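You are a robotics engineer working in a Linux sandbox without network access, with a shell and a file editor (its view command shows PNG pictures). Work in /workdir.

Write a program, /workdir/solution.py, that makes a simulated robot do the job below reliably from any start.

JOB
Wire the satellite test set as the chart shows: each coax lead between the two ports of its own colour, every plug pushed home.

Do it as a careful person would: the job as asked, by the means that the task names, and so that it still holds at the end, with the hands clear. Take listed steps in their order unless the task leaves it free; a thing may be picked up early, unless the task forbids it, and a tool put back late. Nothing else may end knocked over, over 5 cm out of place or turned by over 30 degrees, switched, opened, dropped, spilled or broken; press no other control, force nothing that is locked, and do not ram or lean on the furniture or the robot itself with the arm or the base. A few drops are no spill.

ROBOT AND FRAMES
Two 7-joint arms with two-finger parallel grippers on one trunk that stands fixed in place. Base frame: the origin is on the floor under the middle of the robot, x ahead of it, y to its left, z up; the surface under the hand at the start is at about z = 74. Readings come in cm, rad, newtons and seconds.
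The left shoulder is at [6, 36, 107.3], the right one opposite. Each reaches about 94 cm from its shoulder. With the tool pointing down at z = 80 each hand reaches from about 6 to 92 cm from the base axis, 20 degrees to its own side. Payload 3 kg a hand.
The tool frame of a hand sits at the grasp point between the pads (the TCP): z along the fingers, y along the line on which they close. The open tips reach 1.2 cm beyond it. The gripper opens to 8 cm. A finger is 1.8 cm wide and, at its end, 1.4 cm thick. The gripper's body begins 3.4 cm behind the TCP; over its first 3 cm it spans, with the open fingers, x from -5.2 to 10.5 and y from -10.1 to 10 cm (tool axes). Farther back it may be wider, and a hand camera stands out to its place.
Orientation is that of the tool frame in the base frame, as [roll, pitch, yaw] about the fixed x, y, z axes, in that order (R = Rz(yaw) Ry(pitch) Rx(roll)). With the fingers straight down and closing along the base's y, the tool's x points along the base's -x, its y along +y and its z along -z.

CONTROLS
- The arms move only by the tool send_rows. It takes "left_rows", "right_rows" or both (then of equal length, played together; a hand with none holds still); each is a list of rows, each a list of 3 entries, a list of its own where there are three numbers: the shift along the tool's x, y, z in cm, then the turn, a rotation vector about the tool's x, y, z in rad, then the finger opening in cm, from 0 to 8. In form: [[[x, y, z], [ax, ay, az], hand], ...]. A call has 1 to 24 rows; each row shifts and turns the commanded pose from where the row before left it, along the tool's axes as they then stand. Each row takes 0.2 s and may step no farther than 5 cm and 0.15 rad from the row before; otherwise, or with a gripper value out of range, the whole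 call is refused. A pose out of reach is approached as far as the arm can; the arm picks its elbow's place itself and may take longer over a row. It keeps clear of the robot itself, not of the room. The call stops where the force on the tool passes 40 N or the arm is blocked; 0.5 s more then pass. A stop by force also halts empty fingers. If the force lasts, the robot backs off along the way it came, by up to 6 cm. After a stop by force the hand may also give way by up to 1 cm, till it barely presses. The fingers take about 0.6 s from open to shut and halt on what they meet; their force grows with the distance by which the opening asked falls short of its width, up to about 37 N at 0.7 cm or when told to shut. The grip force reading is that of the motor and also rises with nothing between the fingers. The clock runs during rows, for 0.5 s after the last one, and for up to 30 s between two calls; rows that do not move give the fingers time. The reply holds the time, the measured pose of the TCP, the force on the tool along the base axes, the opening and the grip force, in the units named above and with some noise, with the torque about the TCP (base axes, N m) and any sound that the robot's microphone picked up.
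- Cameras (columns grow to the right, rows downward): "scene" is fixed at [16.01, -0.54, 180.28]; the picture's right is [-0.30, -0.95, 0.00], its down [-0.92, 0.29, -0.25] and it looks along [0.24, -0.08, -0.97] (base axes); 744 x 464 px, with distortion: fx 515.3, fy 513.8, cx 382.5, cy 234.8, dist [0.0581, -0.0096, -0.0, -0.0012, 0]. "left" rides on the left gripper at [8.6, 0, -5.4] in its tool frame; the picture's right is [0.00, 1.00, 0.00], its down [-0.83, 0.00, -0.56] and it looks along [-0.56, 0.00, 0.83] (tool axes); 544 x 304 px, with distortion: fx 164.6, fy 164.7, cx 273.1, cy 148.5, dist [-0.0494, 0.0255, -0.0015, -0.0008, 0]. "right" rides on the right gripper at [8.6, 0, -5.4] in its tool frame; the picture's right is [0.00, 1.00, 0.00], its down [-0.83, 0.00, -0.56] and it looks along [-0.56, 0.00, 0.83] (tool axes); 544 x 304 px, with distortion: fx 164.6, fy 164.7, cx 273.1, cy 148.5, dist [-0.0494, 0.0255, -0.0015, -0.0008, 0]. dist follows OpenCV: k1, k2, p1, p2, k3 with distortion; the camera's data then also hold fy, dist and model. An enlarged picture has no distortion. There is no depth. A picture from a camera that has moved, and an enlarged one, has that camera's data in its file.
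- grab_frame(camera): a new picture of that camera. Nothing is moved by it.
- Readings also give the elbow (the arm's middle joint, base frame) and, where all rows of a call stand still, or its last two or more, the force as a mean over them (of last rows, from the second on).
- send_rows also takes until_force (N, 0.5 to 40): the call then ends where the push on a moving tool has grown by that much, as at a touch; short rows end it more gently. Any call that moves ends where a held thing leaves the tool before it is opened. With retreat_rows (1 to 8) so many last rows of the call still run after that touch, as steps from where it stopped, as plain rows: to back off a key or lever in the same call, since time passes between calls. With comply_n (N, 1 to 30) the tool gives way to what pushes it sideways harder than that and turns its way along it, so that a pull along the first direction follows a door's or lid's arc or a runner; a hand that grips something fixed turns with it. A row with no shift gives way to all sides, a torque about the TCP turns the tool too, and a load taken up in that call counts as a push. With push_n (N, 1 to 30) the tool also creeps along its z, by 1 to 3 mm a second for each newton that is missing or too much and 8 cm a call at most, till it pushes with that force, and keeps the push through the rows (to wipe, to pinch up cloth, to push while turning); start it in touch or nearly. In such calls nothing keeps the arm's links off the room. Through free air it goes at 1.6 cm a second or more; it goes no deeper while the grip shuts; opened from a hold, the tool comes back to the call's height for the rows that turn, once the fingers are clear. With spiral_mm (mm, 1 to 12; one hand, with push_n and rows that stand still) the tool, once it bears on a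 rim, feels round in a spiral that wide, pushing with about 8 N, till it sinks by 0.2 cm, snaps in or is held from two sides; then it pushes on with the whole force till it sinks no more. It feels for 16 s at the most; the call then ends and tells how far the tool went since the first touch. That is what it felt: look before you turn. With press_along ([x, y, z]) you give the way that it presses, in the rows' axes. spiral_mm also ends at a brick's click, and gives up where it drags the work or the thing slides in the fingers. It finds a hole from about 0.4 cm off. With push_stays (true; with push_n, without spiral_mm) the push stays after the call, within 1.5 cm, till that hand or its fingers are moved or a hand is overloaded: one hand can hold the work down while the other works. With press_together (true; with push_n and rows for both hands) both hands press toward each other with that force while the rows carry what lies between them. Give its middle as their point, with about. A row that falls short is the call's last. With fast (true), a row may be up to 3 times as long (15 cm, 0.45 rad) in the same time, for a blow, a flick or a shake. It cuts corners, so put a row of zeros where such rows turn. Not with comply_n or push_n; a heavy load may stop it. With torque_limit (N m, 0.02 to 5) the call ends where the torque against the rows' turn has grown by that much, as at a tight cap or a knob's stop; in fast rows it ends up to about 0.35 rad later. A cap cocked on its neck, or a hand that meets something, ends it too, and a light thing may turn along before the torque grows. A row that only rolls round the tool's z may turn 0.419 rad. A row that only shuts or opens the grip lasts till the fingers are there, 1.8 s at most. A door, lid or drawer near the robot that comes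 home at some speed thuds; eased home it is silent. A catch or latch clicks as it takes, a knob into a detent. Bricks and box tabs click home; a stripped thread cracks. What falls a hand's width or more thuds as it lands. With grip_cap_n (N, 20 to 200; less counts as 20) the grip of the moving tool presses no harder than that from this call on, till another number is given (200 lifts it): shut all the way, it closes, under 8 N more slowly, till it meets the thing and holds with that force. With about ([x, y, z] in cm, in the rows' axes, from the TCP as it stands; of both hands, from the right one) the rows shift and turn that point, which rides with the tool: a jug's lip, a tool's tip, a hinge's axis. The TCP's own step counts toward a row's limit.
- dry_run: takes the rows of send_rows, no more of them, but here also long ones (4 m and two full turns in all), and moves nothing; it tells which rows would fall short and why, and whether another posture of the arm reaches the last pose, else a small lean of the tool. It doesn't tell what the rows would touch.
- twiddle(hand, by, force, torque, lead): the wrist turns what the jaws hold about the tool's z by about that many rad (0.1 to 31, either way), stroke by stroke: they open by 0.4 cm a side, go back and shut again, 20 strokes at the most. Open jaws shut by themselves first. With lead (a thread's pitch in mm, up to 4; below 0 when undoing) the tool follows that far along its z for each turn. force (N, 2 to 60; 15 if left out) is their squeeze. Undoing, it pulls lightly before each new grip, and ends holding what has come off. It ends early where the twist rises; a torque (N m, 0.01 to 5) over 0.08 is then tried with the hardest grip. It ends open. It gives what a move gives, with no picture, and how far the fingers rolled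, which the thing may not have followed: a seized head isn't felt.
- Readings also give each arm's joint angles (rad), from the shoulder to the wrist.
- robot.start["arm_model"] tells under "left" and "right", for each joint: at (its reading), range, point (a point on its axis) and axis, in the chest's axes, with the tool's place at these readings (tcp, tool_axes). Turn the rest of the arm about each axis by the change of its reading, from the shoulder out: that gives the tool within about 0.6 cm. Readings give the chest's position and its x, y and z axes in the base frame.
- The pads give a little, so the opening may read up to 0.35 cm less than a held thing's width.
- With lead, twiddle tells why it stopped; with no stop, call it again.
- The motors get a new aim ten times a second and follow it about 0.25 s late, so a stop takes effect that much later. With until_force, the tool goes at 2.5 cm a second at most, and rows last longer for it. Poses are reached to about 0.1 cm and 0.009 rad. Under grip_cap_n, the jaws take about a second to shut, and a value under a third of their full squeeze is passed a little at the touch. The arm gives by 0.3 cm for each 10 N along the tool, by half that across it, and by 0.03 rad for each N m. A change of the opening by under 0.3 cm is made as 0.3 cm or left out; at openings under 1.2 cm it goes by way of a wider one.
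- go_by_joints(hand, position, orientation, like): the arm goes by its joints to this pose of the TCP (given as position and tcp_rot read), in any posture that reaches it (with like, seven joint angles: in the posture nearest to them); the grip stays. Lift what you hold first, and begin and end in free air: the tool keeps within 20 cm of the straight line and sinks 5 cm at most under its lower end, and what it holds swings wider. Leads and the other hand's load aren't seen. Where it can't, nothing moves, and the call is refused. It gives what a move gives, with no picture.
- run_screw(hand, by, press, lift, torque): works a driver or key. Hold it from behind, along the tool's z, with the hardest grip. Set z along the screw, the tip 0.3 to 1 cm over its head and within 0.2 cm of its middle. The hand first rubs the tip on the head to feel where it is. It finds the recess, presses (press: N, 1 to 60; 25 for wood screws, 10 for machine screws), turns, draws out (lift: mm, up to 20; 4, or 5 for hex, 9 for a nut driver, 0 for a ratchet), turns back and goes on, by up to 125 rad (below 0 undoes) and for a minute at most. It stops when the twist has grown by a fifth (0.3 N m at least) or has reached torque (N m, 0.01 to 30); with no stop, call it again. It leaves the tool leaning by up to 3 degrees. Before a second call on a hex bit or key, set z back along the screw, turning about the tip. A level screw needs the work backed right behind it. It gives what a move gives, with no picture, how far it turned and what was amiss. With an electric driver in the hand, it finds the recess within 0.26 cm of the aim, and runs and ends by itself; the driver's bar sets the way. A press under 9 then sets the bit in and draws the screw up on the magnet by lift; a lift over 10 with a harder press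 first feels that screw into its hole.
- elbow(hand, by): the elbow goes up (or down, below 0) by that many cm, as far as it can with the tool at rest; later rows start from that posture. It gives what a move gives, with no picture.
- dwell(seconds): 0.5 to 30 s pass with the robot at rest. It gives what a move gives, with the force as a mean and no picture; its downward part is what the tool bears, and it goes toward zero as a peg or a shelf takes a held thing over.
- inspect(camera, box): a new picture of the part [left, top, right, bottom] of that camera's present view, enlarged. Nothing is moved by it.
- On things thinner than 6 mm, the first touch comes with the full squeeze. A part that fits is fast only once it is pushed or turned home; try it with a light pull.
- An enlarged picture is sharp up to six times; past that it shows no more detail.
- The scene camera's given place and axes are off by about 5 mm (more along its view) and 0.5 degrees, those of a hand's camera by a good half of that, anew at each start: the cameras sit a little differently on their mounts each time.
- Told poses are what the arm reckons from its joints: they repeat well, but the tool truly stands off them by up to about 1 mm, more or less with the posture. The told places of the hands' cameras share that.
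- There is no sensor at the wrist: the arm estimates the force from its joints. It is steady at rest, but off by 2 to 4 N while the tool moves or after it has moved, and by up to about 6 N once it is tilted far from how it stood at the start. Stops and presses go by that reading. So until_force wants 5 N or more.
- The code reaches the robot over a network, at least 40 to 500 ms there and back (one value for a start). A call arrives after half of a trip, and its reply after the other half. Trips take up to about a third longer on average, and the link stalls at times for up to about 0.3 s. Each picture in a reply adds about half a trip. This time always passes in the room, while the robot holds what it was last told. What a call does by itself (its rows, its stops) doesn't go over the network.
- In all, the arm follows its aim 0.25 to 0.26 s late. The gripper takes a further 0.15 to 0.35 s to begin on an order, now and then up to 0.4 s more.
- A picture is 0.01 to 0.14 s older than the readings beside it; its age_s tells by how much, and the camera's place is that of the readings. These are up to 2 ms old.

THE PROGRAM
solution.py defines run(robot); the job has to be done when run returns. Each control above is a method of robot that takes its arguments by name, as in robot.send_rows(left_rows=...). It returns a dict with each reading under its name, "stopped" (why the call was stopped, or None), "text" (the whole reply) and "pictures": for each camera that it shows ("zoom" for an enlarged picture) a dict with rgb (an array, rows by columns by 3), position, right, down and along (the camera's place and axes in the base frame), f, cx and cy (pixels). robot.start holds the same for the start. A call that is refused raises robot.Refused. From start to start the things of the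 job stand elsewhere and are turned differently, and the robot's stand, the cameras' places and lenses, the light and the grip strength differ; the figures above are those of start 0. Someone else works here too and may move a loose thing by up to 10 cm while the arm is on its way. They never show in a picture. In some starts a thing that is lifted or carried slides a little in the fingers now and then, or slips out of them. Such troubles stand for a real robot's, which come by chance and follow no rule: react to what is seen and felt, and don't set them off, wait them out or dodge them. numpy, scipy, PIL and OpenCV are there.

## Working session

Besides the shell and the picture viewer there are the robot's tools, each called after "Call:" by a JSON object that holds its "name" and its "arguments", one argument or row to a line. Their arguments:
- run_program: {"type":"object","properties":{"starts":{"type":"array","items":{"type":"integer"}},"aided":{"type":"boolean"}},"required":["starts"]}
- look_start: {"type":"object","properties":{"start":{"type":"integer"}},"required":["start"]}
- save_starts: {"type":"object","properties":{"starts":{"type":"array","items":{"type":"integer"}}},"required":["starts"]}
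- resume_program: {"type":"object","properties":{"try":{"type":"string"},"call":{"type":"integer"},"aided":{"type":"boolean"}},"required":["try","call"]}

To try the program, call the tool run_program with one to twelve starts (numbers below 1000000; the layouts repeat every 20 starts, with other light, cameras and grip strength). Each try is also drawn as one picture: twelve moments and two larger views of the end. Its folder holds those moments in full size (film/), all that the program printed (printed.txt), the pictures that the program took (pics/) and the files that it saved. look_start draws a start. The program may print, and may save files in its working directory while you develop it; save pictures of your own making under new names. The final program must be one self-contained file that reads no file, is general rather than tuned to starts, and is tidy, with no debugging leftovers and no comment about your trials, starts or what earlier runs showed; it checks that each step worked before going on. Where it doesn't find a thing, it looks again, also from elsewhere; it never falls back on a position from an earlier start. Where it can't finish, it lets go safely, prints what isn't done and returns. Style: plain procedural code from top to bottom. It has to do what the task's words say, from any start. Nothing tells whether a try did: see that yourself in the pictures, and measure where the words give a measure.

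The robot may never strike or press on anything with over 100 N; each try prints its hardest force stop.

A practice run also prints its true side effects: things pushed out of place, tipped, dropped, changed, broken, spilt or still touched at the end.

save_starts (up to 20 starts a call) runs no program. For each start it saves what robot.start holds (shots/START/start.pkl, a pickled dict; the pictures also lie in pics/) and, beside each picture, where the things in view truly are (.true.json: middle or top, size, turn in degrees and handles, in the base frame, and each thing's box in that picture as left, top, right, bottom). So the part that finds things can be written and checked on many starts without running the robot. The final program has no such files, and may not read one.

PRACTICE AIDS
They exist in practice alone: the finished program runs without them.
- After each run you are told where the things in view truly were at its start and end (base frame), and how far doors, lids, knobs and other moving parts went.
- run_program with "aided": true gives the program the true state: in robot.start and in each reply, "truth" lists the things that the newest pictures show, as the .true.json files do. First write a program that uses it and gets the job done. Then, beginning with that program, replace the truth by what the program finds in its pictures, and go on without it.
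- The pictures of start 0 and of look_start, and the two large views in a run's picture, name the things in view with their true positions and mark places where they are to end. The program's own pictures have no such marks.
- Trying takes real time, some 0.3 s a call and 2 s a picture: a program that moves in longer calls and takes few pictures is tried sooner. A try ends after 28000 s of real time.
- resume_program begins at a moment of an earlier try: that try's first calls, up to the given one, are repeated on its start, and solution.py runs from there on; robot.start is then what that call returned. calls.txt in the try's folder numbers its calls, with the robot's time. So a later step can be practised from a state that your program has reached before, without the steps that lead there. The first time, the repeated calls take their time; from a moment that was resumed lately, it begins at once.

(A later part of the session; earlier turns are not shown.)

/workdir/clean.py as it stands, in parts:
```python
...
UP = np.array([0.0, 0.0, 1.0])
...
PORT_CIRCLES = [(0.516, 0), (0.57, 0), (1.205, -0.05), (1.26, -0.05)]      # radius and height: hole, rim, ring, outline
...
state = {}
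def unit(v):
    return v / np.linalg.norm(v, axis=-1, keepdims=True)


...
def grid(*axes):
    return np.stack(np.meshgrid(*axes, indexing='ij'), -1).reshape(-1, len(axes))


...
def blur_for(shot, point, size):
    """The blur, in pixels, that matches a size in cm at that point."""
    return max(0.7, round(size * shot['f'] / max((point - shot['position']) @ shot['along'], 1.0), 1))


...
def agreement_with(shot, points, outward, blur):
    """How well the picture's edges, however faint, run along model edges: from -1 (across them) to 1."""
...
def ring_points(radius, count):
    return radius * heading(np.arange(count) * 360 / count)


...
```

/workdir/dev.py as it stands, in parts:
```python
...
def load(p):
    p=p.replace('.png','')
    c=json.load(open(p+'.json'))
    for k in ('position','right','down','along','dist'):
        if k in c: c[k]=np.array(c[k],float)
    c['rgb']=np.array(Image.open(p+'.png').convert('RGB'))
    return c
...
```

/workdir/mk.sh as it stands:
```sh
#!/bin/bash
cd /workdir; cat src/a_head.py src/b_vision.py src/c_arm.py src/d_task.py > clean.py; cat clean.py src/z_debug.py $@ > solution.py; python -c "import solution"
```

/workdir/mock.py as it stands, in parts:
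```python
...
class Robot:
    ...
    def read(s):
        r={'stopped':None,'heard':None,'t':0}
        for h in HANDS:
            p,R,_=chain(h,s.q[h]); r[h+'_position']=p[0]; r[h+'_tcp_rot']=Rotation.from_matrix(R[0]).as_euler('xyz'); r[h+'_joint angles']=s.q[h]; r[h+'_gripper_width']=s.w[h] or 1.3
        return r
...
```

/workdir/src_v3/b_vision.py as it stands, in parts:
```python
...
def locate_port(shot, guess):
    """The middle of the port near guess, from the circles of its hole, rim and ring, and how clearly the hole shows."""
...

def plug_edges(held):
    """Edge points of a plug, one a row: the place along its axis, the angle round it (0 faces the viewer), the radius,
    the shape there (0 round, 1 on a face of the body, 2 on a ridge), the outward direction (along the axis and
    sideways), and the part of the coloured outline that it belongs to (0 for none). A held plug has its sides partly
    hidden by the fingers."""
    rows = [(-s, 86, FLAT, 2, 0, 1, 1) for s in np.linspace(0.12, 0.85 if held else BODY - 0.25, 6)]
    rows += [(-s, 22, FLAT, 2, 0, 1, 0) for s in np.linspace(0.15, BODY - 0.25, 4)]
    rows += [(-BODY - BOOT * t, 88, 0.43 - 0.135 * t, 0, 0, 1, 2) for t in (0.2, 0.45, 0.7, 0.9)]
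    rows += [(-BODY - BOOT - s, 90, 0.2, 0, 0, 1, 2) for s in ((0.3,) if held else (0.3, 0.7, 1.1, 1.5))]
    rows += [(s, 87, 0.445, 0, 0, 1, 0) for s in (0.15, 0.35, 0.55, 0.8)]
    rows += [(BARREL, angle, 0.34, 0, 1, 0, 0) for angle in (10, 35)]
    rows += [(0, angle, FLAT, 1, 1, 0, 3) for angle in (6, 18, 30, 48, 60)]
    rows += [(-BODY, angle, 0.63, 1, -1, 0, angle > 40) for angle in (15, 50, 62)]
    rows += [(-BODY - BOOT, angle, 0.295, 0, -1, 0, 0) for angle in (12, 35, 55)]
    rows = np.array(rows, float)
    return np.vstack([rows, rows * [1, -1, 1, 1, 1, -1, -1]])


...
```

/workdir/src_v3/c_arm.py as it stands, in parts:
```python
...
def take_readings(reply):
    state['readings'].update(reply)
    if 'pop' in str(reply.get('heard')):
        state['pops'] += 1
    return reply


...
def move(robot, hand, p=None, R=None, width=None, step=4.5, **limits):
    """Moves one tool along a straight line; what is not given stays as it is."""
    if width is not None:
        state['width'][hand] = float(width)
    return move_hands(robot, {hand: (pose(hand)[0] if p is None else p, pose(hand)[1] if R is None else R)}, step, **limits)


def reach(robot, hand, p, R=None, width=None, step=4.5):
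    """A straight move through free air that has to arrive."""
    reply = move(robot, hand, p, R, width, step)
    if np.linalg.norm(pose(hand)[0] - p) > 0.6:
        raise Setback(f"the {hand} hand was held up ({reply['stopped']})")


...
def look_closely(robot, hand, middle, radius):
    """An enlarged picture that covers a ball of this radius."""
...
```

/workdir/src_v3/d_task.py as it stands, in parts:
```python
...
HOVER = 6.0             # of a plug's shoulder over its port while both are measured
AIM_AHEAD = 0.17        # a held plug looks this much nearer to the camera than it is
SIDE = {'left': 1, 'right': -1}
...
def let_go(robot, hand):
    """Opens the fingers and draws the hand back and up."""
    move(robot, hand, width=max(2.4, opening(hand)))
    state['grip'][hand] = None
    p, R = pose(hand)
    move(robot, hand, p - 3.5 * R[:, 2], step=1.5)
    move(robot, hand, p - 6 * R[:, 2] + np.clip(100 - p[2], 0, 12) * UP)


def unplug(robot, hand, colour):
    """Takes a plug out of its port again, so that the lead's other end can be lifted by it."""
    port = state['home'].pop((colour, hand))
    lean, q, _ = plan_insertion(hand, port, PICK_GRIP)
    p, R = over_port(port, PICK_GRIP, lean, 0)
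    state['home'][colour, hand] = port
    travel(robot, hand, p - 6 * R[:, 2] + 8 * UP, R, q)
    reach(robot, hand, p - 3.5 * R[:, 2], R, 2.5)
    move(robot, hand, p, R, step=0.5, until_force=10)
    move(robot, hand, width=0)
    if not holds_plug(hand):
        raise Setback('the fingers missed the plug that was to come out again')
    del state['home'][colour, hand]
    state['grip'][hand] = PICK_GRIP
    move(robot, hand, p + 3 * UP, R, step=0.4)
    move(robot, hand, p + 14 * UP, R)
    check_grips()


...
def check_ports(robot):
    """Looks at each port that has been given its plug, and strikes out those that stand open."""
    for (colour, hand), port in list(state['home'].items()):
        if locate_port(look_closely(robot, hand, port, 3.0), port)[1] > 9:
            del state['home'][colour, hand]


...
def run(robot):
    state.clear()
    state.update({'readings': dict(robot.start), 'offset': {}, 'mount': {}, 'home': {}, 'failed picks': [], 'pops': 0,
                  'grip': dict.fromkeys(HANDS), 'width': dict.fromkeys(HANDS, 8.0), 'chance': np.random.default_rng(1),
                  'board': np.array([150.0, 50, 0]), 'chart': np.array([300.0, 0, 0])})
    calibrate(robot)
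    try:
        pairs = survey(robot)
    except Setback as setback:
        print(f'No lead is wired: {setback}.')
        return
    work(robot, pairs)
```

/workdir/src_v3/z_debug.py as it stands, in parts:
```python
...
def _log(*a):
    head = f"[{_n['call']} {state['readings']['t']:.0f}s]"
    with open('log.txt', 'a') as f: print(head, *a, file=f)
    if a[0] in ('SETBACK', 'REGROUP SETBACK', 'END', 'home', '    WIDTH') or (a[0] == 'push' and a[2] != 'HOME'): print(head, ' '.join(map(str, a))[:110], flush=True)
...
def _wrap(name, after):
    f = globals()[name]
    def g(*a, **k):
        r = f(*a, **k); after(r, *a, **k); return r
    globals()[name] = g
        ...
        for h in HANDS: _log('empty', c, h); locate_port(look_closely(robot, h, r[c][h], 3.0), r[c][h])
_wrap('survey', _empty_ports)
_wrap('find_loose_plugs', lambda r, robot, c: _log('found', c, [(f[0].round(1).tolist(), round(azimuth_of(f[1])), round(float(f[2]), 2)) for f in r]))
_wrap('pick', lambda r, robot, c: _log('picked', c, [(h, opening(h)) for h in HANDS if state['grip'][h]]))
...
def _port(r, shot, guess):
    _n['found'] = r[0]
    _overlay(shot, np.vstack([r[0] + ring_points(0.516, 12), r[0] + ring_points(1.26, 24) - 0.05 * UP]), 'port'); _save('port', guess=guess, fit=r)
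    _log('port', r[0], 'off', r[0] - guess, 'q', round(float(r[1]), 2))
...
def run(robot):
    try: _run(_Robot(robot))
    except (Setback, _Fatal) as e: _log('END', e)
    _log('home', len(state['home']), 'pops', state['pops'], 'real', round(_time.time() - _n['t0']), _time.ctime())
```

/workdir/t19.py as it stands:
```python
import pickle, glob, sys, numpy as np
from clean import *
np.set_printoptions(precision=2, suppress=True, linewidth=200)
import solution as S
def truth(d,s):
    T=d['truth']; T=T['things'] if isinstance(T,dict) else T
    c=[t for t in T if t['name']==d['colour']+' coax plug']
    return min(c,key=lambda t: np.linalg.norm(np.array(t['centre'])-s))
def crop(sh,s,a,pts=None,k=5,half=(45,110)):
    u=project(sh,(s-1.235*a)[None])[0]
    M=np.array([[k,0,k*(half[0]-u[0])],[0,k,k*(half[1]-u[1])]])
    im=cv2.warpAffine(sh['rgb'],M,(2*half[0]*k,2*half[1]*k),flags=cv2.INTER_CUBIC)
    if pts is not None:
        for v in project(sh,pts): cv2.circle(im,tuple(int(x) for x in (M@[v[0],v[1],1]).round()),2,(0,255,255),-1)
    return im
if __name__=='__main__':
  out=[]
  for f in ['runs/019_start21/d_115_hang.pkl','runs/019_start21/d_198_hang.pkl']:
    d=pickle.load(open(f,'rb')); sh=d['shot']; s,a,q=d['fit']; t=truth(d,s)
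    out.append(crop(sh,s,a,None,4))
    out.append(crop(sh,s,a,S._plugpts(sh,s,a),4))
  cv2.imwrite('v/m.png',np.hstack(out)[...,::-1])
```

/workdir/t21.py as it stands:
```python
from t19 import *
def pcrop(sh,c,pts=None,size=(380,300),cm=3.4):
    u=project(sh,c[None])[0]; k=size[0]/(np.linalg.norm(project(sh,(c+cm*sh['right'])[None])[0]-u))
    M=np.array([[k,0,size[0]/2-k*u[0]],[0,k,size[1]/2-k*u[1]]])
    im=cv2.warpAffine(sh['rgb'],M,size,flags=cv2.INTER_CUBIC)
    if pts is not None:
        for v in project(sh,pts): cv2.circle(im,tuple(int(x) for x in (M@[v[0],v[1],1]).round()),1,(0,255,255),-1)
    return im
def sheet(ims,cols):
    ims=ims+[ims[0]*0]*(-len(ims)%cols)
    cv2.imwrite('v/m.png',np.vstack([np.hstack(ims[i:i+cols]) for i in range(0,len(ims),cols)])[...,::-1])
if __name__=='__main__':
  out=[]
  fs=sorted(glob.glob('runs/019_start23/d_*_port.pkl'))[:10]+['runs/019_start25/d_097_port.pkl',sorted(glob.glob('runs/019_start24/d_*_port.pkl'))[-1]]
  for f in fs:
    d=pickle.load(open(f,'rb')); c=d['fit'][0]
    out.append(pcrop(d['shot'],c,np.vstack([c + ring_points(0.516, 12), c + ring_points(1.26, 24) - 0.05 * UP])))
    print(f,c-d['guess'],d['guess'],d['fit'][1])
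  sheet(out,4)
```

```bash
cd /workdir && ./mk.sh && cat > t28.py <<'F'
from t21 import *
cols=['red']*2+['black']*2+['yellow']*2+['green']*2+['white']*2
def rim(shot,port):
    rays=ring_points(1.0,36)
    view=unit(port-shot['position']); across=unit(np.cross(view,UP))
    sh=grid(*[np.arange(-0.6,0.61,0.025)]*2)@[across,np.cross(view,across)]
    res=[]
    for size in (0.02,0.035):
        b=blur_for(shot,port,size)
        m=agreement_with(shot,(port+sh)[:,None]+0.54*rays,rays,b)
        res+= [m.mean(1).max(), m.reshape(len(m),4,9).mean(2).min(1).max()]
    return res
out=[]
for run in sorted(glob.glob('runs/020*')):
    fs=sorted(glob.glob(run+'/d_*_port.pkl'))
    for name,F in (('empty',fs[:10]),('full ',fs[-10:])):
        D=[pickle.load(open(f,'rb')) for f in F]
        r=np.array([rim(d['shot'],d['guess']) for d,c in zip(D,cols)])
        print(run[-2:],name,r[:,0],r[:,1],r[:,3])
        if run[-2:] in('31','36','26','40') : out+=[pcrop(d['shot'],d['guess']+1.*UP,None,(220,260),4) for d in D[2:4]]
sheet(out,8)
F
OMP_NUM_THREADS=1 python t28.py; grep -n "def sheet" -A8 t19.py t21.py
```

```text
26 empty [0.91 0.85 0.84 0.83 0.92 0.9  0.9  0.91 0.82 0.93] [0.89 0.84 0.76 0.79 0.91 0.88 0.89 0.9  0.81 0.93] [0.9  0.84 0.76 0.79 0.92 0.89 0.89 0.9  0.82 0.93]
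26 full  [0.36 0.34 0.36 0.33 0.41 0.41 0.32 0.34 0.31 0.28] [0.25 0.21 0.11 0.1  0.29 0.2  0.11 0.16 0.07 0.11] [0.26 0.22 0.12 0.11 0.29 0.19 0.11 0.19 0.09 0.12]
28 empty [0.91 0.84 0.84 0.83 0.92 0.89 0.9  0.91 0.82 0.92] [0.89 0.83 0.76 0.79 0.91 0.89 0.89 0.9  0.8  0.92] [0.9  0.83 0.75 0.8  0.92 0.89 0.89 0.9  0.81 0.92]
28 full  [0.37 0.31 0.31 0.29 0.43 0.4  0.38 0.35 0.26 0.31] [0.26 0.17 0.04 0.13 0.34 0.29 0.12 0.16 0.08 0.08] [0.24 0.19 0.04 0.15 0.35 0.28 0.15 0.19 0.1  0.13]
31 empty [0.92 0.84 0.85 0.84 0.93 0.89 0.91 0.9  0.83 0.93] [0.91 0.83 0.77 0.81 0.92 0.89 0.89 0.9  0.81 0.92] [0.91 0.83 0.77 0.81 0.92 0.89 0.9  0.9  0.83 0.92]
31 full  [0.33 0.3  0.38 0.29 0.42 0.38 0.39 0.33 0.27 0.26] [0.18 0.12 0.16 0.08 0.3  0.21 0.28 0.19 0.06 0.05] [0.19 0.13 0.14 0.1  0.31 0.25 0.28 0.22 0.08 0.06]
33 empty [0.91 0.84 0.85 0.82 0.92 0.89 0.9  0.9  0.82 0.92] [0.91 0.83 0.77 0.8  0.91 0.89 0.89 0.89 0.81 0.92] [0.91 0.83 0.78 0.8  0.91 0.89 0.89 0.89 0.82 0.93]
33 full  [0.37 0.34 0.36 0.26 0.38 0.36 0.31 0.32 0.32 0.25] [0.19 0.14 0.08 0.16 0.24 0.25 0.08 0.16 0.03 0.06] [0.2  0.17 0.07 0.17 0.25 0.26 0.07 0.17 0.04 0.11]
35 empty [0.91 0.84 0.84 0.82 0.92 0.89 0.9  0.91 0.83 0.92] [0.9  0.83 0.78 0.78 0.91 0.88 0.89 0.9  0.81 0.92] [0.9  0.83 0.78 0.78 0.92 0.88 0.89 0.9  0.82 0.92]
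35 full  [0.37 0.35 0.24 0.3  0.45 0.4  0.33 0.39 0.29 0.31] [0.15 0.12 0.06 0.09 0.24 0.22 0.11 0.09 0.04 0.05] [0.17 0.16 0.06 0.1  0.23 0.25 0.11 0.11 0.05 0.07]
36 empty [0.91 0.84 0.85 0.84 0.92 0.89 0.9  0.91 0.82 0.93] [0.9  0.83 0.79 0.79 0.91 0.88 0.88 0.9  0.8  0.92] [0.9  0.83 0.79 0.79 0.92 0.89 0.89 0.9  0.82 0.93]
36 full  [0.32 0.34 0.23 0.29 0.41 0.35 0.33 0.33 0.26 0.25] [0.14 0.2  0.11 0.19 0.25 0.16 0.12 0.19 0.05 0.11] [0.15 0.2  0.1  0.18 0.26 0.18 0.13 0.2  0.06 0.13]
39 empty [0.91 0.84 0.84 0.83 0.92 0.89 0.89 0.91 0.81 0.92] [0.89 0.82 0.76 0.77 0.91 0.88 0.88 0.9  0.8  0.92] [0.9  0.82 0.76 0.77 0.91 0.88 0.88 0.9  0.81 0.92]
39 full  [0.37 0.35 0.32 0.33 0.43 0.38 0.31 0.42 0.29 0.33] [0.25 0.18 0.1  0.13 0.34 0.19 0.13 0.25 0.03 0.18] [0.25 0.18 0.11 0.17 0.34 0.2  0.13 0.27 0.04 0.19]
40 empty [0.91 0.84 0.83 0.83 0.92 0.9  0.9  0.91 0.82 0.92] [0.9  0.83 0.76 0.81 0.92 0.89 0.9  0.91 0.82 0.92] [0.91 0.83 0.75 0.82 0.92 0.89 0.9  0.91 0.83 0.92]
40 full  [0.39 0.37 0.29 0.29 0.35 0.39 0.35 0.41 0.3  0.29] [0.28 0.13 0.11 0.07 0.25 0.13 0.17 0.18 0.06 0.16] [0.27 0.14 0.11 0.09 0.24 0.18 0.19 0.2  0.09 0.21]
t21.py:9:def sheet(ims,cols):
t21.py-10-    ims=ims+[ims[0]*0]*(-len(ims)%cols)
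t21.py-11-    cv2.imwrite('v/m.png',np.vstack([np.hstack(ims[i:i+cols]) for i in range(0,len(ims),cols)])[...,::-1])
t21.py-12-if __name__=='__main__':
t21.py-13-  out=[]
t21.py-14-  fs=sorted(glob.glob('runs/019_start23/d_*_port.pkl'))[:10]+['runs/019_start25/d_097_port.pkl',sorted(glob.glob('runs/019_start24/d_*_port.pkl'))[-1]]
t21.py-15-  for f in fs:
t21.py-16-    d=pickle.load(open(f,'rb')); c=d['fit'][0]
t21.py-17-    out.append(pcrop(d['shot'],c,np.vstack([c + ring_points(0.516, 12), c + ring_points(1.26, 24) - 0.05 * UP])))
```

```bash
cd /workdir && python - <<'F'
import re
def sub(path, a, b):
    s=open(path).read(); assert s.count(a)==1, (path,a,s.count(a)); open(path,'w').write(s.replace(a,b))
sub('src/b_vision.py','''def plug_edges(held):''','''def port_stands_open(shot, port):
    """Whether the port's rim shows all round; a plug in the port hides it."""
    rays, steps = ring_points(1.0, 36), np.arange(-0.7, 0.71, 0.025)
    rims = port + grid(steps, steps, [0])[:, None] + PORT_CIRCLES[1][0] * rays
    return agreement_with(shot, rims, rays, blur_for(shot, port, 0.03)).mean(1).max() > 0.65


def plug_edges(held):''')
sub('src/d_task.py','''        if locate_port(look_closely(robot, hand, port, 3.0), port)[1] > 9:''','''        if port_stands_open(look_closely(robot, hand, port, 3.0), port):''')
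sub('src/d_task.py','''    """Opens the fingers and draws the hand back and up."""''','''    """Opens the fingers and takes the hand up, then back."""''')
sub('src/d_task.py','''    move(robot, hand, p - 3.5 * R[:, 2], step=1.5)
    move(robot, hand, p - 6 * R[:, 2] + np.clip(100 - p[2], 0, 12) * UP)''','''    move(robot, hand, p - 0.5 * R[:, 2] + 2.5 * UP, step=1.0)
    move(robot, hand, p - 6 * R[:, 2] + np.clip(100 - p[2], 2.5, 12) * UP)''')
sub('src/d_task.py','''    reach(robot, hand, p - 3.5 * R[:, 2], R, 2.5)
''','''    reach(robot, hand, p - 2.5 * R[:, 2] + 2.5 * UP, R, 2.5)
    reach(robot, hand, p + 2 * UP, R, step=1.0)
''')
sub('src/d_task.py',", 'failed picks': [], 'pops': 0,",", 'failed picks': [],")
sub('src/c_arm.py','''    if 'pop' in str(reply.get('heard')):
        state['pops'] += 1
''','')
sub('src/d_task.py','AIM_AHEAD = 0.17','AIM_AHEAD = 0.19')
sub('src/z_debug.py',"_wrap('survey', _empty_ports)\n","_wrap('port_stands_open', lambda r, *a: _log('OPEN' if r else 'seated', a[1]))\n")
sub('src/z_debug.py',"'pops', state['pops'], ","")
F
./mk.sh; cat > t29.py <<'F'
from t21 import *
for run in sorted(glob.glob('runs/020*')):
    fs=sorted(glob.glob(run+'/d_*_port.pkl'))
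    print(run,[''.join(str(int(port_stands_open(d['shot'],d['guess']))) for d in [pickle.load(open(f,'rb')) for f in F]) for F in (fs[:10],fs[-10:])])
F
OMP_NUM_THREADS=1 python t29.py; head -5 t21.py t19.py
```

```text
runs/020_start26 ['1111111111', '0000000000']
runs/020_start28 ['1111111111', '0000000000']
runs/020_start31 ['1111111111', '0000000000']
runs/020_start33 ['1111111111', '0000000000']
runs/020_start35 ['1111111111', '0000000000']
runs/020_start36 ['1111111111', '0000000000']
runs/020_start39 ['1111111111', '0000000000']
runs/020_start40 ['1111111111', '0000000000']
==> t21.py <==
from t19 import *
def pcrop(sh,c,pts=None,size=(380,300),cm=3.4):
    u=project(sh,c[None])[0]; k=size[0]/(np.linalg.norm(project(sh,(c+cm*sh['right'])[None])[0]-u))
    M=np.array([[k,0,size[0]/2-k*u[0]],[0,k,size[1]/2-k*u[1]]])
    im=cv2.warpAffine(sh['rgb'],M,size,flags=cv2.INTER_CUBIC)

==> t19.py <==
import pickle, glob, sys, numpy as np
from clean import *
np.set_printoptions(precision=2, suppress=True, linewidth=200)
import solution as S
def truth(d,s):
```

Call:
{"name": "run_program", "arguments": {
  "starts": [41,42,43,44,45,46,47,48,49,50,51,52]
}}

```text
start 41: the program ran to its end; ended at 390 s after 230 calls; force stops 0; side effects: none; picture: runs/022_start41/film.png
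truly, at the start (base frame, cm): black coax lead middle [60.9, 48.7, 74.3]; black coax plug middle [61.0, 37.6, 74.7], turned 13.0 degrees; black coax plug middle [65.6, 38.6, 74.7], turned 13.0 degrees; green coax lead middle [37.8, 49.1, 74.3]; green coax plug middle [38.0, 38.0, 74.7], turned 13.0 degrees; green coax plug middle [42.7, 39.1, 74.7], turned 13.0 degrees; red coax lead middle [51.0, 50.6, 74.3]; red coax plug middle [48.4, 39.7, 74.7], turned -1.0 degrees; red coax plug middle [53.2, 39.6, 74.7], turned -1.0 degrees; yellow coax lead middle [64.9, -25.9, 74.3]; yellow coax plug middle [57.6, -17.4, 74.7], turned 28.0 degrees; yellow coax plug middle [61.9, -15.1, 74.7], turned 28.0 degrees; white coax lead middle [40.5, -24.7, 74.3]; white coax plug middle [42.6, -13.8, 74.7], turned -23.0 degrees; white coax plug middle [47.0, -15.7, 74.7], turned -23.0 degrees; wiring chart middle [84.3, 0.1, 87.3], turned -87.0 degrees
truly, at the end (base frame, cm): black coax lead middle [64.6, 12.9, 81.8]; black coax plug middle [60.4, 21.3, 81.5], turned 128.0 degrees; black coax plug middle [59.7, 4.3, 79.1], turned -24.0 degrees; green coax lead middle [54.9, 8.2, 85.5]; green coax plug middle [59.7, -2.9, 79.1], turned -28.0 degrees; green coax plug middle [56.8, 21.3, 81.5], turned 129.0 degrees; red coax lead middle [52.2, 12.0, 82.4]; red coax plug middle [59.7, 7.9, 79.1], turned -30.0 degrees; red coax plug middle [53.2, 21.3, 81.5], turned 138.0 degrees; yellow coax lead middle [52.0, 9.9, 81.9]; yellow coax plug middle [49.6, 21.3, 81.5], turned -110.0 degrees; yellow coax plug middle [59.7, 0.7, 79.1], turned 83.0 degrees; white coax lead middle [48.1, 0.4, 86.3]; white coax plug middle [43.9, 8.5, 79.5], turned -126.0 degrees; white coax plug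 middle [55.7, -2.9, 79.1], turned 81.0 degrees
[230 388s] home 10 real 1098 Fri Dec 25 14:40:56 2026

start 42: the program ran to its end; ended at 398 s after 228 calls; force stops 0; side effects: none; picture: runs/022_start42/film.png
truly, at the start (base frame, cm): black coax lead middle [57.7, 46.7, 74.5]; black coax plug middle [57.8, 35.5, 74.7], turned 10.0 degrees; black coax plug middle [62.4, 36.6, 74.7], turned 14.0 degrees; green coax lead middle [34.9, 49.2, 74.3]; green coax plug middle [34.2, 38.1, 74.7], turned 8.0 degrees; green coax plug middle [38.9, 38.8, 74.7], turned 9.0 degrees; red coax lead middle [53.2, 45.6, 74.3]; red coax plug middle [45.9, 37.1, 74.7], turned -28.0 degrees; red coax plug middle [50.1, 34.8, 74.7], turned -28.0 degrees; yellow coax lead middle [57.1, -30.2, 74.3]; yellow coax plug middle [52.2, -20.1, 74.7], turned 13.0 degrees; yellow coax plug middle [56.9, -19.0, 74.7], turned 13.0 degrees; white coax lead middle [44.0, -27.1, 74.3]; white coax plug middle [42.5, -16.1, 74.7], turned -5.0 degrees; white coax plug middle [47.3, -16.5, 74.7], turned -5.0 degrees; wiring chart middle [74.7, 6.8, 87.3], turned -96.0 degrees
truly, at the end (base frame, cm): black coax lead middle [58.8, 11.3, 88.5]; black coax plug middle [55.4, 21.3, 81.5], turned -147.0 degrees; black coax plug middle [54.7, 4.3, 79.1], turned -120.0 degrees; green coax lead middle [50.2, 8.2, 86.2]; green coax plug middle [54.7, -2.9, 79.1], turned -9.0 degrees; green coax plug middle [51.8, 21.3, 81.5], turned 128.0 degrees; red coax lead middle [47.0, 12.0, 82.1]; red coax plug middle [54.7, 7.9, 79.1], turned -28.0 degrees; red coax plug middle [48.2, 21.3, 81.5], turned 132.0 degrees; yellow coax lead middle [47.1, 10.0, 81.7]; yellow coax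 plug middle [44.6, 21.3, 81.5], turned -131.0 degrees; yellow coax plug middle [54.7, 0.7, 79.1], turned 82.0 degrees; white coax lead middle [42.4, -0.2, 85.2]; white coax plug middle [38.9, 8.5, 79.5], turned -110.0 degrees; white coax plug middle [50.7, -2.9, 79.1], turned 82.0 degrees
[227 396s] home 10 real 1062 Fri Dec 25 14:40:50 2026

start 43: the program ran to its end; ended at 477 s after 232 calls; force stops 0; side effects: none; picture: runs/022_start43/film.png
truly, at the start (base frame, cm): black coax lead middle [69.3, 38.4, 74.3]; black coax plug middle [64.1, 28.5, 74.7], turned -15.0 degrees; black coax plug middle [68.8, 27.3, 74.7], turned -15.0 degrees; green coax lead middle [38.6, 35.1, 74.3]; green coax plug middle [38.9, 24.0, 74.7], turned 14.0 degrees; green coax plug middle [43.6, 25.2, 74.7], turned 14.0 degrees; red coax lead middle [51.9, 40.1, 74.3]; red coax plug middle [53.6, 29.1, 74.7], turned 21.0 degrees; red coax plug middle [58.0, 30.8, 74.7], turned 21.0 degrees; yellow coax lead middle [71.0, -35.6, 74.3]; yellow coax plug middle [67.9, -24.9, 74.7], turned 4.0 degrees; yellow coax plug middle [72.7, -24.6, 74.7], turned 4.0 degrees; white coax lead middle [53.3, -37.9, 74.3]; white coax plug middle [52.9, -26.8, 74.7], turned -10.0 degrees; white coax plug middle [57.6, -27.6, 74.7], turned -10.0 degrees
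truly, at the end (base frame, cm): black coax lead middle [70.1, 2.8, 81.6]; black coax plug middle [65.4, 11.3, 81.5], turned 128.0 degrees; black coax plug middle [64.7, -5.7, 79.1], turned -70.0 degrees; green coax lead middle [60.8, -1.9, 86.8]; green coax plug middle [64.7, -12.9, 79.1], turned -5.0 degrees; green coax plug middle [61.8, 11.3, 81.5], turned 127.0 degrees; red coax lead middle [56.9, 1.8, 83.0]; red coax plug middle [64.7, -2.1, 79.1], turned -29.0 degrees; red coax plug middle [58.2, 11.3, 81.5], turned 128.0 degrees; yellow coax lead middle [63.6, 2.8, 83.5]; yellow coax plug middle [64.7, -9.3, 79.1], turned 81.0 degrees; yellow coax plug middle [54.6, 11.3, 81.5], turned -91.0 degrees; white coax lead middle [52.5, -10.1, 85.0]; white coax plug middle [48.9, -1.5, 79.5], turned -123.0 degrees; white coax plug middle [60.7, -12.9, 79.1], turned 83.0 degrees
[231 471s] home 10 real 1201 Fri Dec 25 14:43:48 2026

start 44: the program ran to its end; ended at 432 s after 245 calls; force stops 0; side effects: none; picture: runs/022_start44/film.png
truly, at the start (base frame, cm): black coax lead middle [68.1, 27.5, 74.3]; black coax plug middle [68.1, 16.3, 74.7], turned 12.0 degrees; black coax plug middle [72.8, 17.4, 74.7], turned 12.0 degrees; green coax lead middle [42.2, 27.4, 74.3]; green coax plug middle [43.6, 16.3, 74.7], turned 20.0 degrees; green coax plug middle [48.2, 17.9, 74.7], turned 20.0 degrees; red coax lead middle [59.5, 30.9, 74.3]; red coax plug middle [54.7, 20.8, 74.7], turned -13.0 degrees; red coax plug middle [59.4, 19.7, 74.7], turned -13.0 degrees; yellow coax lead middle [64.3, -48.8, 74.3]; yellow coax plug middle [61.3, -38.0, 74.7], turned 3.0 degrees; yellow coax plug middle [66.1, -37.8, 74.7], turned 3.0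 degrees; white coax lead middle [56.8, -48.1, 74.3]; white coax plug middle [50.4, -39.1, 74.7], turned 23.0 degrees; white coax plug middle [54.8, -37.2, 74.7], turned 23.0 degrees; wiring chart middle [85.6, -21.8, 87.3], turned -101.0 degrees
truly, at the end (base frame, cm): black coax lead middle [68.2, -6.2, 80.7]; black coax plug middle [65.4, 1.3, 81.5], turned 128.0 degrees; black coax plug middle [64.7, -15.7, 79.1], turned 44.0 degrees; green coax lead middle [60.9, -11.9, 86.9]; green coax plug middle [64.7, -22.9, 79.1], turned -16.0 degrees; green coax plug middle [61.8, 1.3, 81.5], turned 127.0 degrees; red coax lead middle [58.4, -8.6, 87.0]; red coax plug middle [64.7, -12.1, 79.1], turned 28.0 degrees; red coax plug middle [58.1, 1.3, 81.5], turned 130.0 degrees; yellow coax lead middle [63.3, -7.3, 83.0]; yellow coax plug middle [64.7, -19.3, 79.1], turned 77.0 degrees; yellow coax plug middle [54.6, 1.3, 81.5], turned -99.0 degrees; white coax lead middle [52.7, -20.1, 85.1]; white coax plug middle [48.9, -11.5, 79.5], turned -123.0 degrees; white coax plug middle [60.7, -22.9, 79.1], turned 77.0 degrees; wiring chart middle [85.6, -21.8, 87.3], turned -101.0 degrees
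[45 77s] push left MISSED lean 105.0 shoulder-aim [-0.02  0.04  1.04] ahead/aside of found [0.23 0.01] F [0.1, 0.8, 3.2
[245 430s] home 10 real 1219 Fri Dec 25 14:42:59 2026

start 45: the program ran to its end; ended at 426 s after 227 calls; force stops 0; side effects: none; picture: runs/022_start45/film.png
truly, at the start (base frame, cm): black coax lead middle [70.5, 39.4, 74.3]; black coax plug middle [66.1, 29.1, 74.7], turned -10.0 degrees; black coax plug middle [70.9, 28.2, 74.7], turned -10.0 degrees; green coax lead middle [44.5, 43.3, 74.3]; green coax plug middle [43.4, 32.2, 74.7], turned 7.0 degrees; green coax plug middle [48.1, 32.7, 74.7], turned 7.0 degrees; red coax lead middle [62.0, 40.3, 74.3]; red coax plug middle [55.8, 31.0, 74.7], turned -22.0 degrees; red coax plug middle [60.2, 29.3, 74.7], turned -22.0 degrees; yellow coax lead middle [63.8, -33.5, 74.3]; yellow coax plug middle [67.4, -22.9, 74.7], turned -31.0 degrees; yellow coax plug middle [71.5, -25.4, 74.7], turned -31.0 degrees; white coax lead middle [49.7, -31.3, 74.3]; white coax plug middle [49.1, -20.2, 74.7], turned -10.0 degrees; white coax plug middle [53.9, -21.0, 74.7], turned -10.0 degrees; wiring chart middle [87.4, 10.0, 87.3], turned -95.0 degrees
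truly, at the end (base frame, cm): black coax lead middle [70.0, 7.8, 81.4]; black coax plug middle [65.4, 16.3, 81.5], turned 128.0 degrees; black coax plug middle [64.7, -0.7, 79.1], turned -72.0 degrees; green coax lead middle [60.7, 3.2, 86.8]; green coax plug middle [64.7, -7.9, 79.1], turned -7.0 degrees; green coax plug middle [61.8, 16.3, 81.5], turned 128.0 degrees; red coax lead middle [56.8, 6.9, 82.9]; red coax plug middle [64.7, 2.9, 79.1], turned -32.0 degrees; red coax plug middle [58.2, 16.3, 81.5], turned 132.0 degrees; yellow coax lead middle [63.5, 7.7, 83.3]; yellow coax plug middle [64.7, -4.3, 79.1], turned 78.0 degrees; yellow coax plug middle [54.6, 16.3, 81.5], turned -98.0 degrees; white coax lead middle [56.6, -0.7, 88.0]; white coax plug middle [48.9, 3.5, 79.5], turned -130.0 degrees; white coax plug middle [60.7, -7.9, 79.1], turned 82.0 degrees
[227 422s] home 10 real 1128 Fri Dec 25 14:42:32 2026

start 46: the program ran to its end; ended at 443 s after 226 calls; force stops 0; side effects: none; picture: runs/022_start46/film.png
truly, at the start (base frame, cm): black coax lead middle [64.2, 25.1, 74.3]; black coax plug middle [64.3, 13.9, 74.7], turned 13.0 degrees; black coax plug middle [69.0, 15.0, 74.7], turned 13.0 degrees; green coax lead middle [46.1, 30.8, 74.3]; green coax plug middle [43.8, 19.9, 74.7], turned 0.0 degrees; green coax plug middle [48.6, 20.0, 74.7], turned 0.0 degrees; red coax lead middle [55.4, 26.6, 74.3]; red coax plug middle [53.2, 15.6, 74.7], turned 1.0 degrees; red coax plug middle [58.0, 15.7, 74.7], turned 1.0 degrees; yellow coax lead middle [61.5, -50.7, 74.3]; yellow coax plug middle [58.4, -40.0, 74.7], turned 3.0 degrees; yellow coax plug middle [63.2, -39.8, 74.7], turned 3.0 degrees; white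 coax lead middle [47.7, -47.8, 74.3]; white coax plug middle [46.6, -36.7, 74.7], turned -7.0 degrees; white coax plug middle [51.4, -37.3, 74.7], turned -7.0 degrees
truly, at the end (base frame, cm): black coax lead middle [70.0, -7.2, 81.5]; black coax plug middle [65.4, 1.3, 81.5], turned 128.0 degrees; black coax plug middle [64.7, -15.7, 79.1], turned -70.0 degrees; green coax lead middle [60.2, -11.9, 86.1]; green coax plug middle [64.7, -22.9, 79.1], turned -22.0 degrees; green coax plug middle [61.8, 1.3, 81.5], turned 128.0 degrees; red coax lead middle [56.8, -8.1, 82.9]; red coax plug middle [64.7, -12.1, 79.1], turned -32.0 degrees; red coax plug middle [58.2, 1.3, 81.5], turned 128.0 degrees; yellow coax lead middle [63.6, -7.4, 83.3]; yellow coax plug middle [64.7, -19.3, 79.1], turned 77.0 degrees; yellow coax plug middle [54.6, 1.3, 81.5], turned -96.0 degrees; white coax lead middle [52.9, -19.9, 85.8]; white coax plug middle [48.9, -11.5, 79.5], turned -123.0 degrees; white coax plug middle [60.7, -22.9, 79.1], turned 78.0 degrees
[226 438s] home 10 real 1136 Fri Dec 25 14:42:06 2026

start 47: the program ran to its end; ended at 730 s after 406 calls; force stops 0; side effects: sat white lead b is still touched; picture: runs/022_start47/film.png
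truly, at the start (base frame, cm): black coax lead middle [67.0, 35.1, 74.3]; black coax plug middle [62.5, 24.9, 74.7], turned -11.0 degrees; black coax plug middle [67.2, 23.9, 74.7], turned -11.0 degrees; green coax lead middle [42.7, 34.0, 74.3]; green coax plug middle [36.9, 24.1, 74.7], turned -26.0 degrees; green coax plug middle [41.0, 23.4, 74.7], turned -18.0 degrees; red coax lead middle [49.6, 29.8, 74.3]; red coax plug middle [47.9, 18.8, 74.7], turned 3.0 degrees; red coax plug middle [52.7, 19.1, 74.7], turned 5.0 degrees; yellow coax lead middle [57.0, -43.7, 74.3]; yellow coax plug middle [61.0, -33.4, 74.7], turned -34.0 degrees; yellow coax plug middle [65.0, -36.0, 74.7], turned -34.0 degrees; white coax lead middle [37.0, -42.4, 74.3]; white coax plug middle [38.9, -31.5, 74.7], turned -22.0 degrees; white coax plug middle [43.4, -33.3, 74.7], turned -22.0 degrees; wiring chart middle [79.6, -6.4, 87.3], turned -96.0 degrees
truly, at the end (base frame, cm): black coax lead middle [65.3, -2.3, 82.0]; black coax plug middle [60.4, 6.3, 81.5], turned 128.0 degrees; black coax plug middle [59.7, -10.7, 79.1], turned -73.0 degrees; green coax lead middle [62.0, -5.5, 83.4]; green coax plug middle [56.8, 6.3, 81.5], turned 123.0 degrees; green coax plug middle [59.7, -17.9, 79.1], turned -50.0 degrees; red coax lead middle [51.9, -3.1, 82.9]; red coax plug middle [59.7, -7.1, 79.1], turned -29.0 degrees; red coax plug middle [53.2, 6.3, 81.5], turned 133.0 degrees; yellow coax lead middle [58.5, -2.3, 83.5]; yellow coax plug middle [59.7, -14.3, 79.1], turned 82.0 degrees; yellow coax plug middle [49.6, 6.3, 81.5], turned -98.0 degrees; white coax lead middle [50.9, 27.3, 74.7]; white coax plug middle [44.4, 30.5, 74.7], turned -28.0 degrees; white coax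 plug middle [45.2, 28.3, 74.7], turned -14.0 degrees
[214 373s] SETBACK white the plug in the right hand could not be pushed home
[247 426s] SETBACK white the hanging plug did not come to rest
[278 471s] SETBACK white the hanging plug did not come to rest
[315 548s] SETBACK white the hanging plug did not come to rest
[346 636s] SETBACK white the fingers missed the hanging plug
[372 674s] SETBACK white the fingers came down on something
[383 692s] SETBACK white the fingers came down on something
[394 714s] SETBACK white the fingers came down on something
[405 730s] SETBACK white the fingers came down on something
[405 730s] END the fingers came down on something
[405 730s] home 8 real 1814 Fri Dec 25 14:52:51 2026

start 48: the program ran to its end; ended at 462 s after 242 calls; force stops 0; side effects: none; picture: runs/022_start48/film.png
truly, at the start (base frame, cm): black coax lead middle [70.7, 41.0, 74.3]; black coax plug middle [66.4, 30.7, 74.7], turned -11.0 degrees; black coax plug middle [71.1, 29.8, 74.7], turned -11.0 degrees; green coax lead middle [34.3, 39.0, 74.3]; green coax plug middle [36.1, 28.0, 74.7], turned 22.0 degrees; green coax plug middle [40.6, 29.8, 74.7], turned 22.0 degrees; red coax lead middle [52.6, 43.0, 74.3]; red coax plug middle [52.5, 31.9, 74.7], turned 12.0 degrees; red coax plug middle [57.2, 32.8, 74.7], turned 12.0 degrees; yellow coax lead middle [59.3, -35.8, 74.3]; yellow coax plug middle [57.7, -24.8, 74.7], turned -4.0 degrees; yellow coax plug middle [62.5, -25.2, 74.7], turned -4.0 degrees; white coax lead middle [43.1, -36.4, 74.3]; white coax plug middle [45.6, -25.5, 74.7], turned -25.0 degrees; white coax plug middle [50.0, -27.6, 74.7], turned -25.0 degrees; wiring chart middle [80.4, -3.9, 87.3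], turned -101.0 degrees
truly, at the end (base frame, cm): black coax lead middle [65.5, 7.3, 83.7]; black coax plug middle [60.4, 16.3, 81.5], turned 128.0 degrees; black coax plug middle [59.7, -0.7, 79.1], turned -72.0 degrees; green coax lead middle [55.2, 3.2, 86.2]; green coax plug middle [59.7, -7.9, 79.1], turned -3.0 degrees; green coax plug middle [56.8, 16.3, 81.5], turned 124.0 degrees; red coax lead middle [52.1, 7.1, 82.1]; red coax plug middle [59.7, 2.9, 79.1], turned -27.0 degrees; red coax plug middle [53.2, 16.3, 81.5], turned 128.0 degrees; yellow coax lead middle [52.1, 5.1, 81.7]; yellow coax plug middle [49.6, 16.3, 81.5], turned -123.0 degrees; yellow coax plug middle [59.7, -4.3, 79.1], turned 82.0 degrees; white coax lead middle [46.9, -5.3, 83.8]; white coax plug middle [43.9, 3.5, 79.5], turned -126.0 degrees; white coax plug middle [55.7, -7.9, 79.1], turned 87.0 degrees
[223 440s]     WIDTH left 1.37 -> 1.29 in go_by_joints left
[241 457s] home 10 real 1222 Fri Dec 25 14:43:03 2026

start 49: the program ran to its end; ended at 453 s after 242 calls; force stops 0; side effects: none; picture: runs/022_start49/film.png
truly, at the start (base frame, cm): black coax lead middle [64.9, 48.8, 74.3]; black coax plug middle [58.7, 39.6, 74.7], turned -21.0 degrees; black coax plug middle [63.2, 37.8, 74.7], turned -21.0 degrees; green coax lead middle [36.4, 49.4, 74.3]; green coax plug middle [36.0, 38.3, 74.7], turned 10.0 degrees; green coax plug middle [40.7, 39.2, 74.7], turned 10.0 degrees; red coax lead middle [53.4, 49.0, 74.3]; red coax plug middle [46.4, 40.3, 74.7], turned -26.0 degrees; red coax plug middle [50.7, 38.1, 74.7], turned -26.0 degrees; yellow coax lead middle [52.6, -24.9, 74.3]; yellow coax plug middle [55.1, -14.1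, 74.7], turned -26.0 degrees; yellow coax plug middle [59.5, -16.2, 74.7], turned -26.0 degrees; white coax lead middle [47.5, -31.0, 74.4]; white coax plug middle [42.5, -21.0, 74.7], turned 14.0 degrees; white coax plug middle [47.2, -19.9, 74.7], turned 7.0 degrees; wiring chart middle [78.3, 7.2, 87.3], turned -98.0 degrees
truly, at the end (base frame, cm): black coax lead middle [49.7, 12.1, 83.6]; black coax plug middle [54.7, 4.3, 79.1], turned -26.0 degrees; black coax plug middle [55.4, 21.3, 81.5], turned 127.0 degrees; green coax lead middle [50.7, 8.1, 86.7]; green coax plug middle [54.7, -2.9, 79.1], turned 5.0 degrees; green coax plug middle [51.8, 21.3, 81.5], turned 128.0 degrees; red coax lead middle [46.8, 12.0, 82.6]; red coax plug middle [54.7, 7.9, 79.1], turned -28.0 degrees; red coax plug middle [48.2, 21.3, 81.5], turned 133.0 degrees; yellow coax lead middle [47.2, 9.9, 83.5]; yellow coax plug middle [44.6, 21.3, 81.5], turned -125.0 degrees; yellow coax plug middle [54.7, 0.7, 79.1], turned 88.0 degrees; white coax lead middle [42.1, -0.3, 83.5]; white coax plug middle [38.9, 8.5, 79.5], turned -100.0 degrees; white coax plug middle [50.7, -2.9, 79.1], turned 84.0 degrees
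[88 171s] push right MISSED lean 220.0 shoulder-aim [-0.07  0.02  0.97] ahead/aside of found [ 0.23 -0.06] F [-1.1, 0.8,
[225 436s] push left MISSED lean 120.0 shoulder-aim [-0.06 -0.02  1.12] ahead/aside of found [0.2  0.06] F [0.6, 1.2, 0.0
[241 449s] home 10 real 1156 Fri Dec 25 14:42:58 2026

start 50: the program ran to its end; ended at 242 s after 140 calls; force stops 0; side effects: none; picture: runs/022_start50/film.png
truly, at the start (base frame, cm): black coax lead middle [69.0, 28.0, 74.3]; black coax plug middle [66.4, 17.2, 74.7], turned -1.0 degrees; black coax plug middle [71.2, 17.1, 74.7], turned -1.0 degrees; green coax lead middle [33.6, 40.9, 74.3]; green coax plug middle [36.0, 30.0, 74.7], turned 25.0 degrees; green coax plug middle [40.4, 32.0, 74.7], turned 25.0 degrees; red coax lead middle [55.0, 35.3, 74.3]; red coax plug middle [48.3, 26.4, 74.7], turned -24.0 degrees; red coax plug middle [52.7, 24.4, 74.7], turned -24.0 degrees; yellow coax lead middle [51.8, -36.9, 74.4]; yellow coax plug middle [55.5, -26.5, 74.7], turned -29.0 degrees; yellow coax plug middle [57.9, -27.9, 74.7], turned -23.0 degrees; white coax lead middle [45.4, -38.7, 74.4]; white coax plug middle [41.0, -28.4, 74.7], turned 11.0 degrees; white coax plug middle [45.9, -27.5, 74.7], turned 9.0 degrees; wiring chart middle [75.8, -9.2, 87.3], turned -99.0 degrees
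truly, at the end (base frame, cm): black coax lead middle [59.5, 2.9, 81.6]; black coax plug middle [55.4, 11.3, 81.5], turned 120.0 degrees; black coax plug middle [54.7, -5.7, 79.1], turned -24.0 degrees; green coax lead middle [33.6, 40.9, 74.3]; green coax plug middle [36.0, 30.0, 74.7], turned 25.0 degrees; green coax plug middle [40.4, 32.0, 74.7], turned 25.0 degrees; red coax lead middle [46.6, 1.5, 84.7]; red coax plug middle [54.7, -2.1, 79.1], turned -27.0 degrees; red coax plug middle [48.2, 11.3, 81.5], turned 126.0 degrees; yellow coax lead middle [51.7, -36.9, 74.4]; yellow coax plug middle [55.4, -26.5, 74.7], turned -30.0 degrees; yellow coax plug middle [57.9, -28.0, 74.7], turned -23.0 degrees; white coax lead middle [45.4, -38.7, 74.4]; white coax plug middle [41.0, -28.4, 74.7], turned 11.0 degrees; white coax plug middle [45.9, -27.5, 74.7], turned 9.0 degrees; wiring chart middle [75.8, -9.2, 87.3], turned -99.0 degrees
[107 189s] SETBACK yellow the fingers came down on something
[118 206s] SETBACK yellow the fingers came down on something
[129 224s] SETBACK yellow the fingers came down on something
[140 242s] SETBACK yellow the fingers came down on something
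[140 242s] END the fingers came down on something
[140 242s] home 4 real 597 Fri Dec 25 14:33:12 2026

start 51: the program ran to its end; ended at 392 s after 235 calls; force stops 0; side effects: none; picture: runs/022_start51/film.png
truly, at the start (base frame, cm): black coax lead middle [54.8, 37.3, 74.3]; black coax plug middle [57.2, 26.4, 74.7], turned 25.0 degrees; black coax plug middle [61.5, 28.4, 74.7], turned 25.0 degrees; green coax lead middle [33.9, 35.0, 74.3]; green coax plug middle [30.0, 24.5, 74.7], turned -8.0 degrees; green coax plug middle [34.7, 23.9, 74.7], turned -8.0 degrees; red coax lead middle [43.2, 38.5, 74.3]; red coax plug middle [42.4, 27.4, 74.7], turned 9.0 degrees; red coax plug middle [47.1, 28.1, 74.7], turned 9.0 degrees; yellow coax lead middle [50.5, -35.1, 74.4]; yellow coax plug middle [51.7, -24.1, 74.7], turned -16.0 degrees; yellow coax plug middle [56.3, -25.6, 74.7], turned -20.0 degrees; white coax lead middle [44.7, -37.7, 74.4]; white coax plug middle [38.1, -28.6, 74.7], turned 23.0 degrees; white coax plug middle [42.6, -26.8, 74.7], turned 23.0 degrees; wiring chart middle [77.5, -5.1, 87.3], turned -103.0 degrees
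truly, at the end (base frame, cm): black coax lead middle [59.0, 3.0, 80.8]; black coax plug middle [55.4, 11.3, 81.5], turned 124.0 degrees; black coax plug middle [54.7, -5.7, 79.1], turned -26.0 degrees; green coax lead middle [49.7, -1.2, 83.0]; green coax plug middle [54.7, -12.9, 79.1], turned -26.0 degrees; green coax plug middle [51.8, 11.3, 81.5], turned 127.0 degrees; red coax lead middle [46.7, 2.0, 82.3]; red coax plug middle [54.7, -2.1, 79.1], turned -27.0 degrees; red coax plug middle [48.2, 11.3, 81.5], turned 128.0 degrees; yellow coax lead middle [53.4, 2.6, 82.4]; yellow coax plug middle [54.7, -9.3, 79.1], turned 82.0 degrees; yellow coax plug middle [44.6, 11.3, 81.5], turned -93.0 degrees; white coax lead middle [48.6, -3.5, 83.2]; white coax plug middle [50.7, -12.9, 79.1], turned 82.0 degrees; white coax plug middle [38.9, -1.5, 79.5], turned -83.0 degrees
[75 126s]     WIDTH right 1.35 -> 1.3 in send_rows None
[234 390s] home 10 real 1066 Fri Dec 25 14:41:27 2026

start 52: the program ran to its end; ended at 467 s after 231 calls; force stops 0; side effects: none; picture: runs/022_start52/film.png
truly, at the start (base frame, cm): black coax lead middle [68.8, 42.6, 74.3]; black coax plug middle [62.0, 33.9, 74.7], turned -26.0 degrees; black coax plug middle [66.3, 31.8, 74.7], turned -26.0 degrees; green coax lead middle [42.1, 42.7, 74.3]; green coax plug middle [39.1, 32.0, 74.7], turned -3.0 degrees; green coax plug middle [43.9, 31.7, 74.7], turned -3.0 degrees; red coax lead middle [50.6, 39.1, 74.3]; red coax plug middle [48.8, 28.1, 74.7], turned 3.0 degrees; red coax plug middle [53.5, 28.4, 74.7], turned 3.0 degrees; yellow coax lead middle [55.7, -30.5, 74.3]; yellow coax plug middle [54.3, -19.5, 74.7], turned -6.0 degrees;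 yellow coax plug middle [59.1, -20.0, 74.7], turned -6.0 degrees; white coax lead middle [42.6, -33.9, 74.3]; white coax plug middle [39.6, -23.2, 74.7], turned 3.0 degrees; white coax plug middle [44.4, -22.9, 74.7], turned 3.0 degrees; wiring chart middle [81.8, 6.0, 87.3], turned -89.0 degrees
truly, at the end (base frame, cm): black coax lead middle [65.5, 7.3, 83.7]; black coax plug middle [60.4, 16.3, 81.5], turned 128.0 degrees; black coax plug middle [59.7, -0.7, 79.1], turned -73.0 degrees; green coax lead middle [54.9, 3.2, 85.5]; green coax plug middle [59.7, -7.9, 79.1], turned -27.0 degrees; green coax plug middle [56.8, 16.3, 81.5], turned 130.0 degrees; red coax lead middle [52.1, 7.1, 82.2]; red coax plug middle [59.7, 2.9, 79.1], turned -28.0 degrees; red coax plug middle [53.2, 16.3, 81.5], turned 137.0 degrees; yellow coax lead middle [52.2, 5.1, 81.8]; yellow coax plug middle [49.6, 16.3, 81.5], turned -133.0 degrees; yellow coax plug middle [59.7, -4.3, 79.1], turned 82.0 degrees; white coax lead middle [47.3, -5.3, 84.0]; white coax plug middle [43.9, 3.5, 79.5], turned -111.0 degrees; white coax plug middle [55.7, -7.9, 79.1], turned 82.0 degrees
[229 461s] home 10 real 1161 Fri Dec 25 14:42:29 2026
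```

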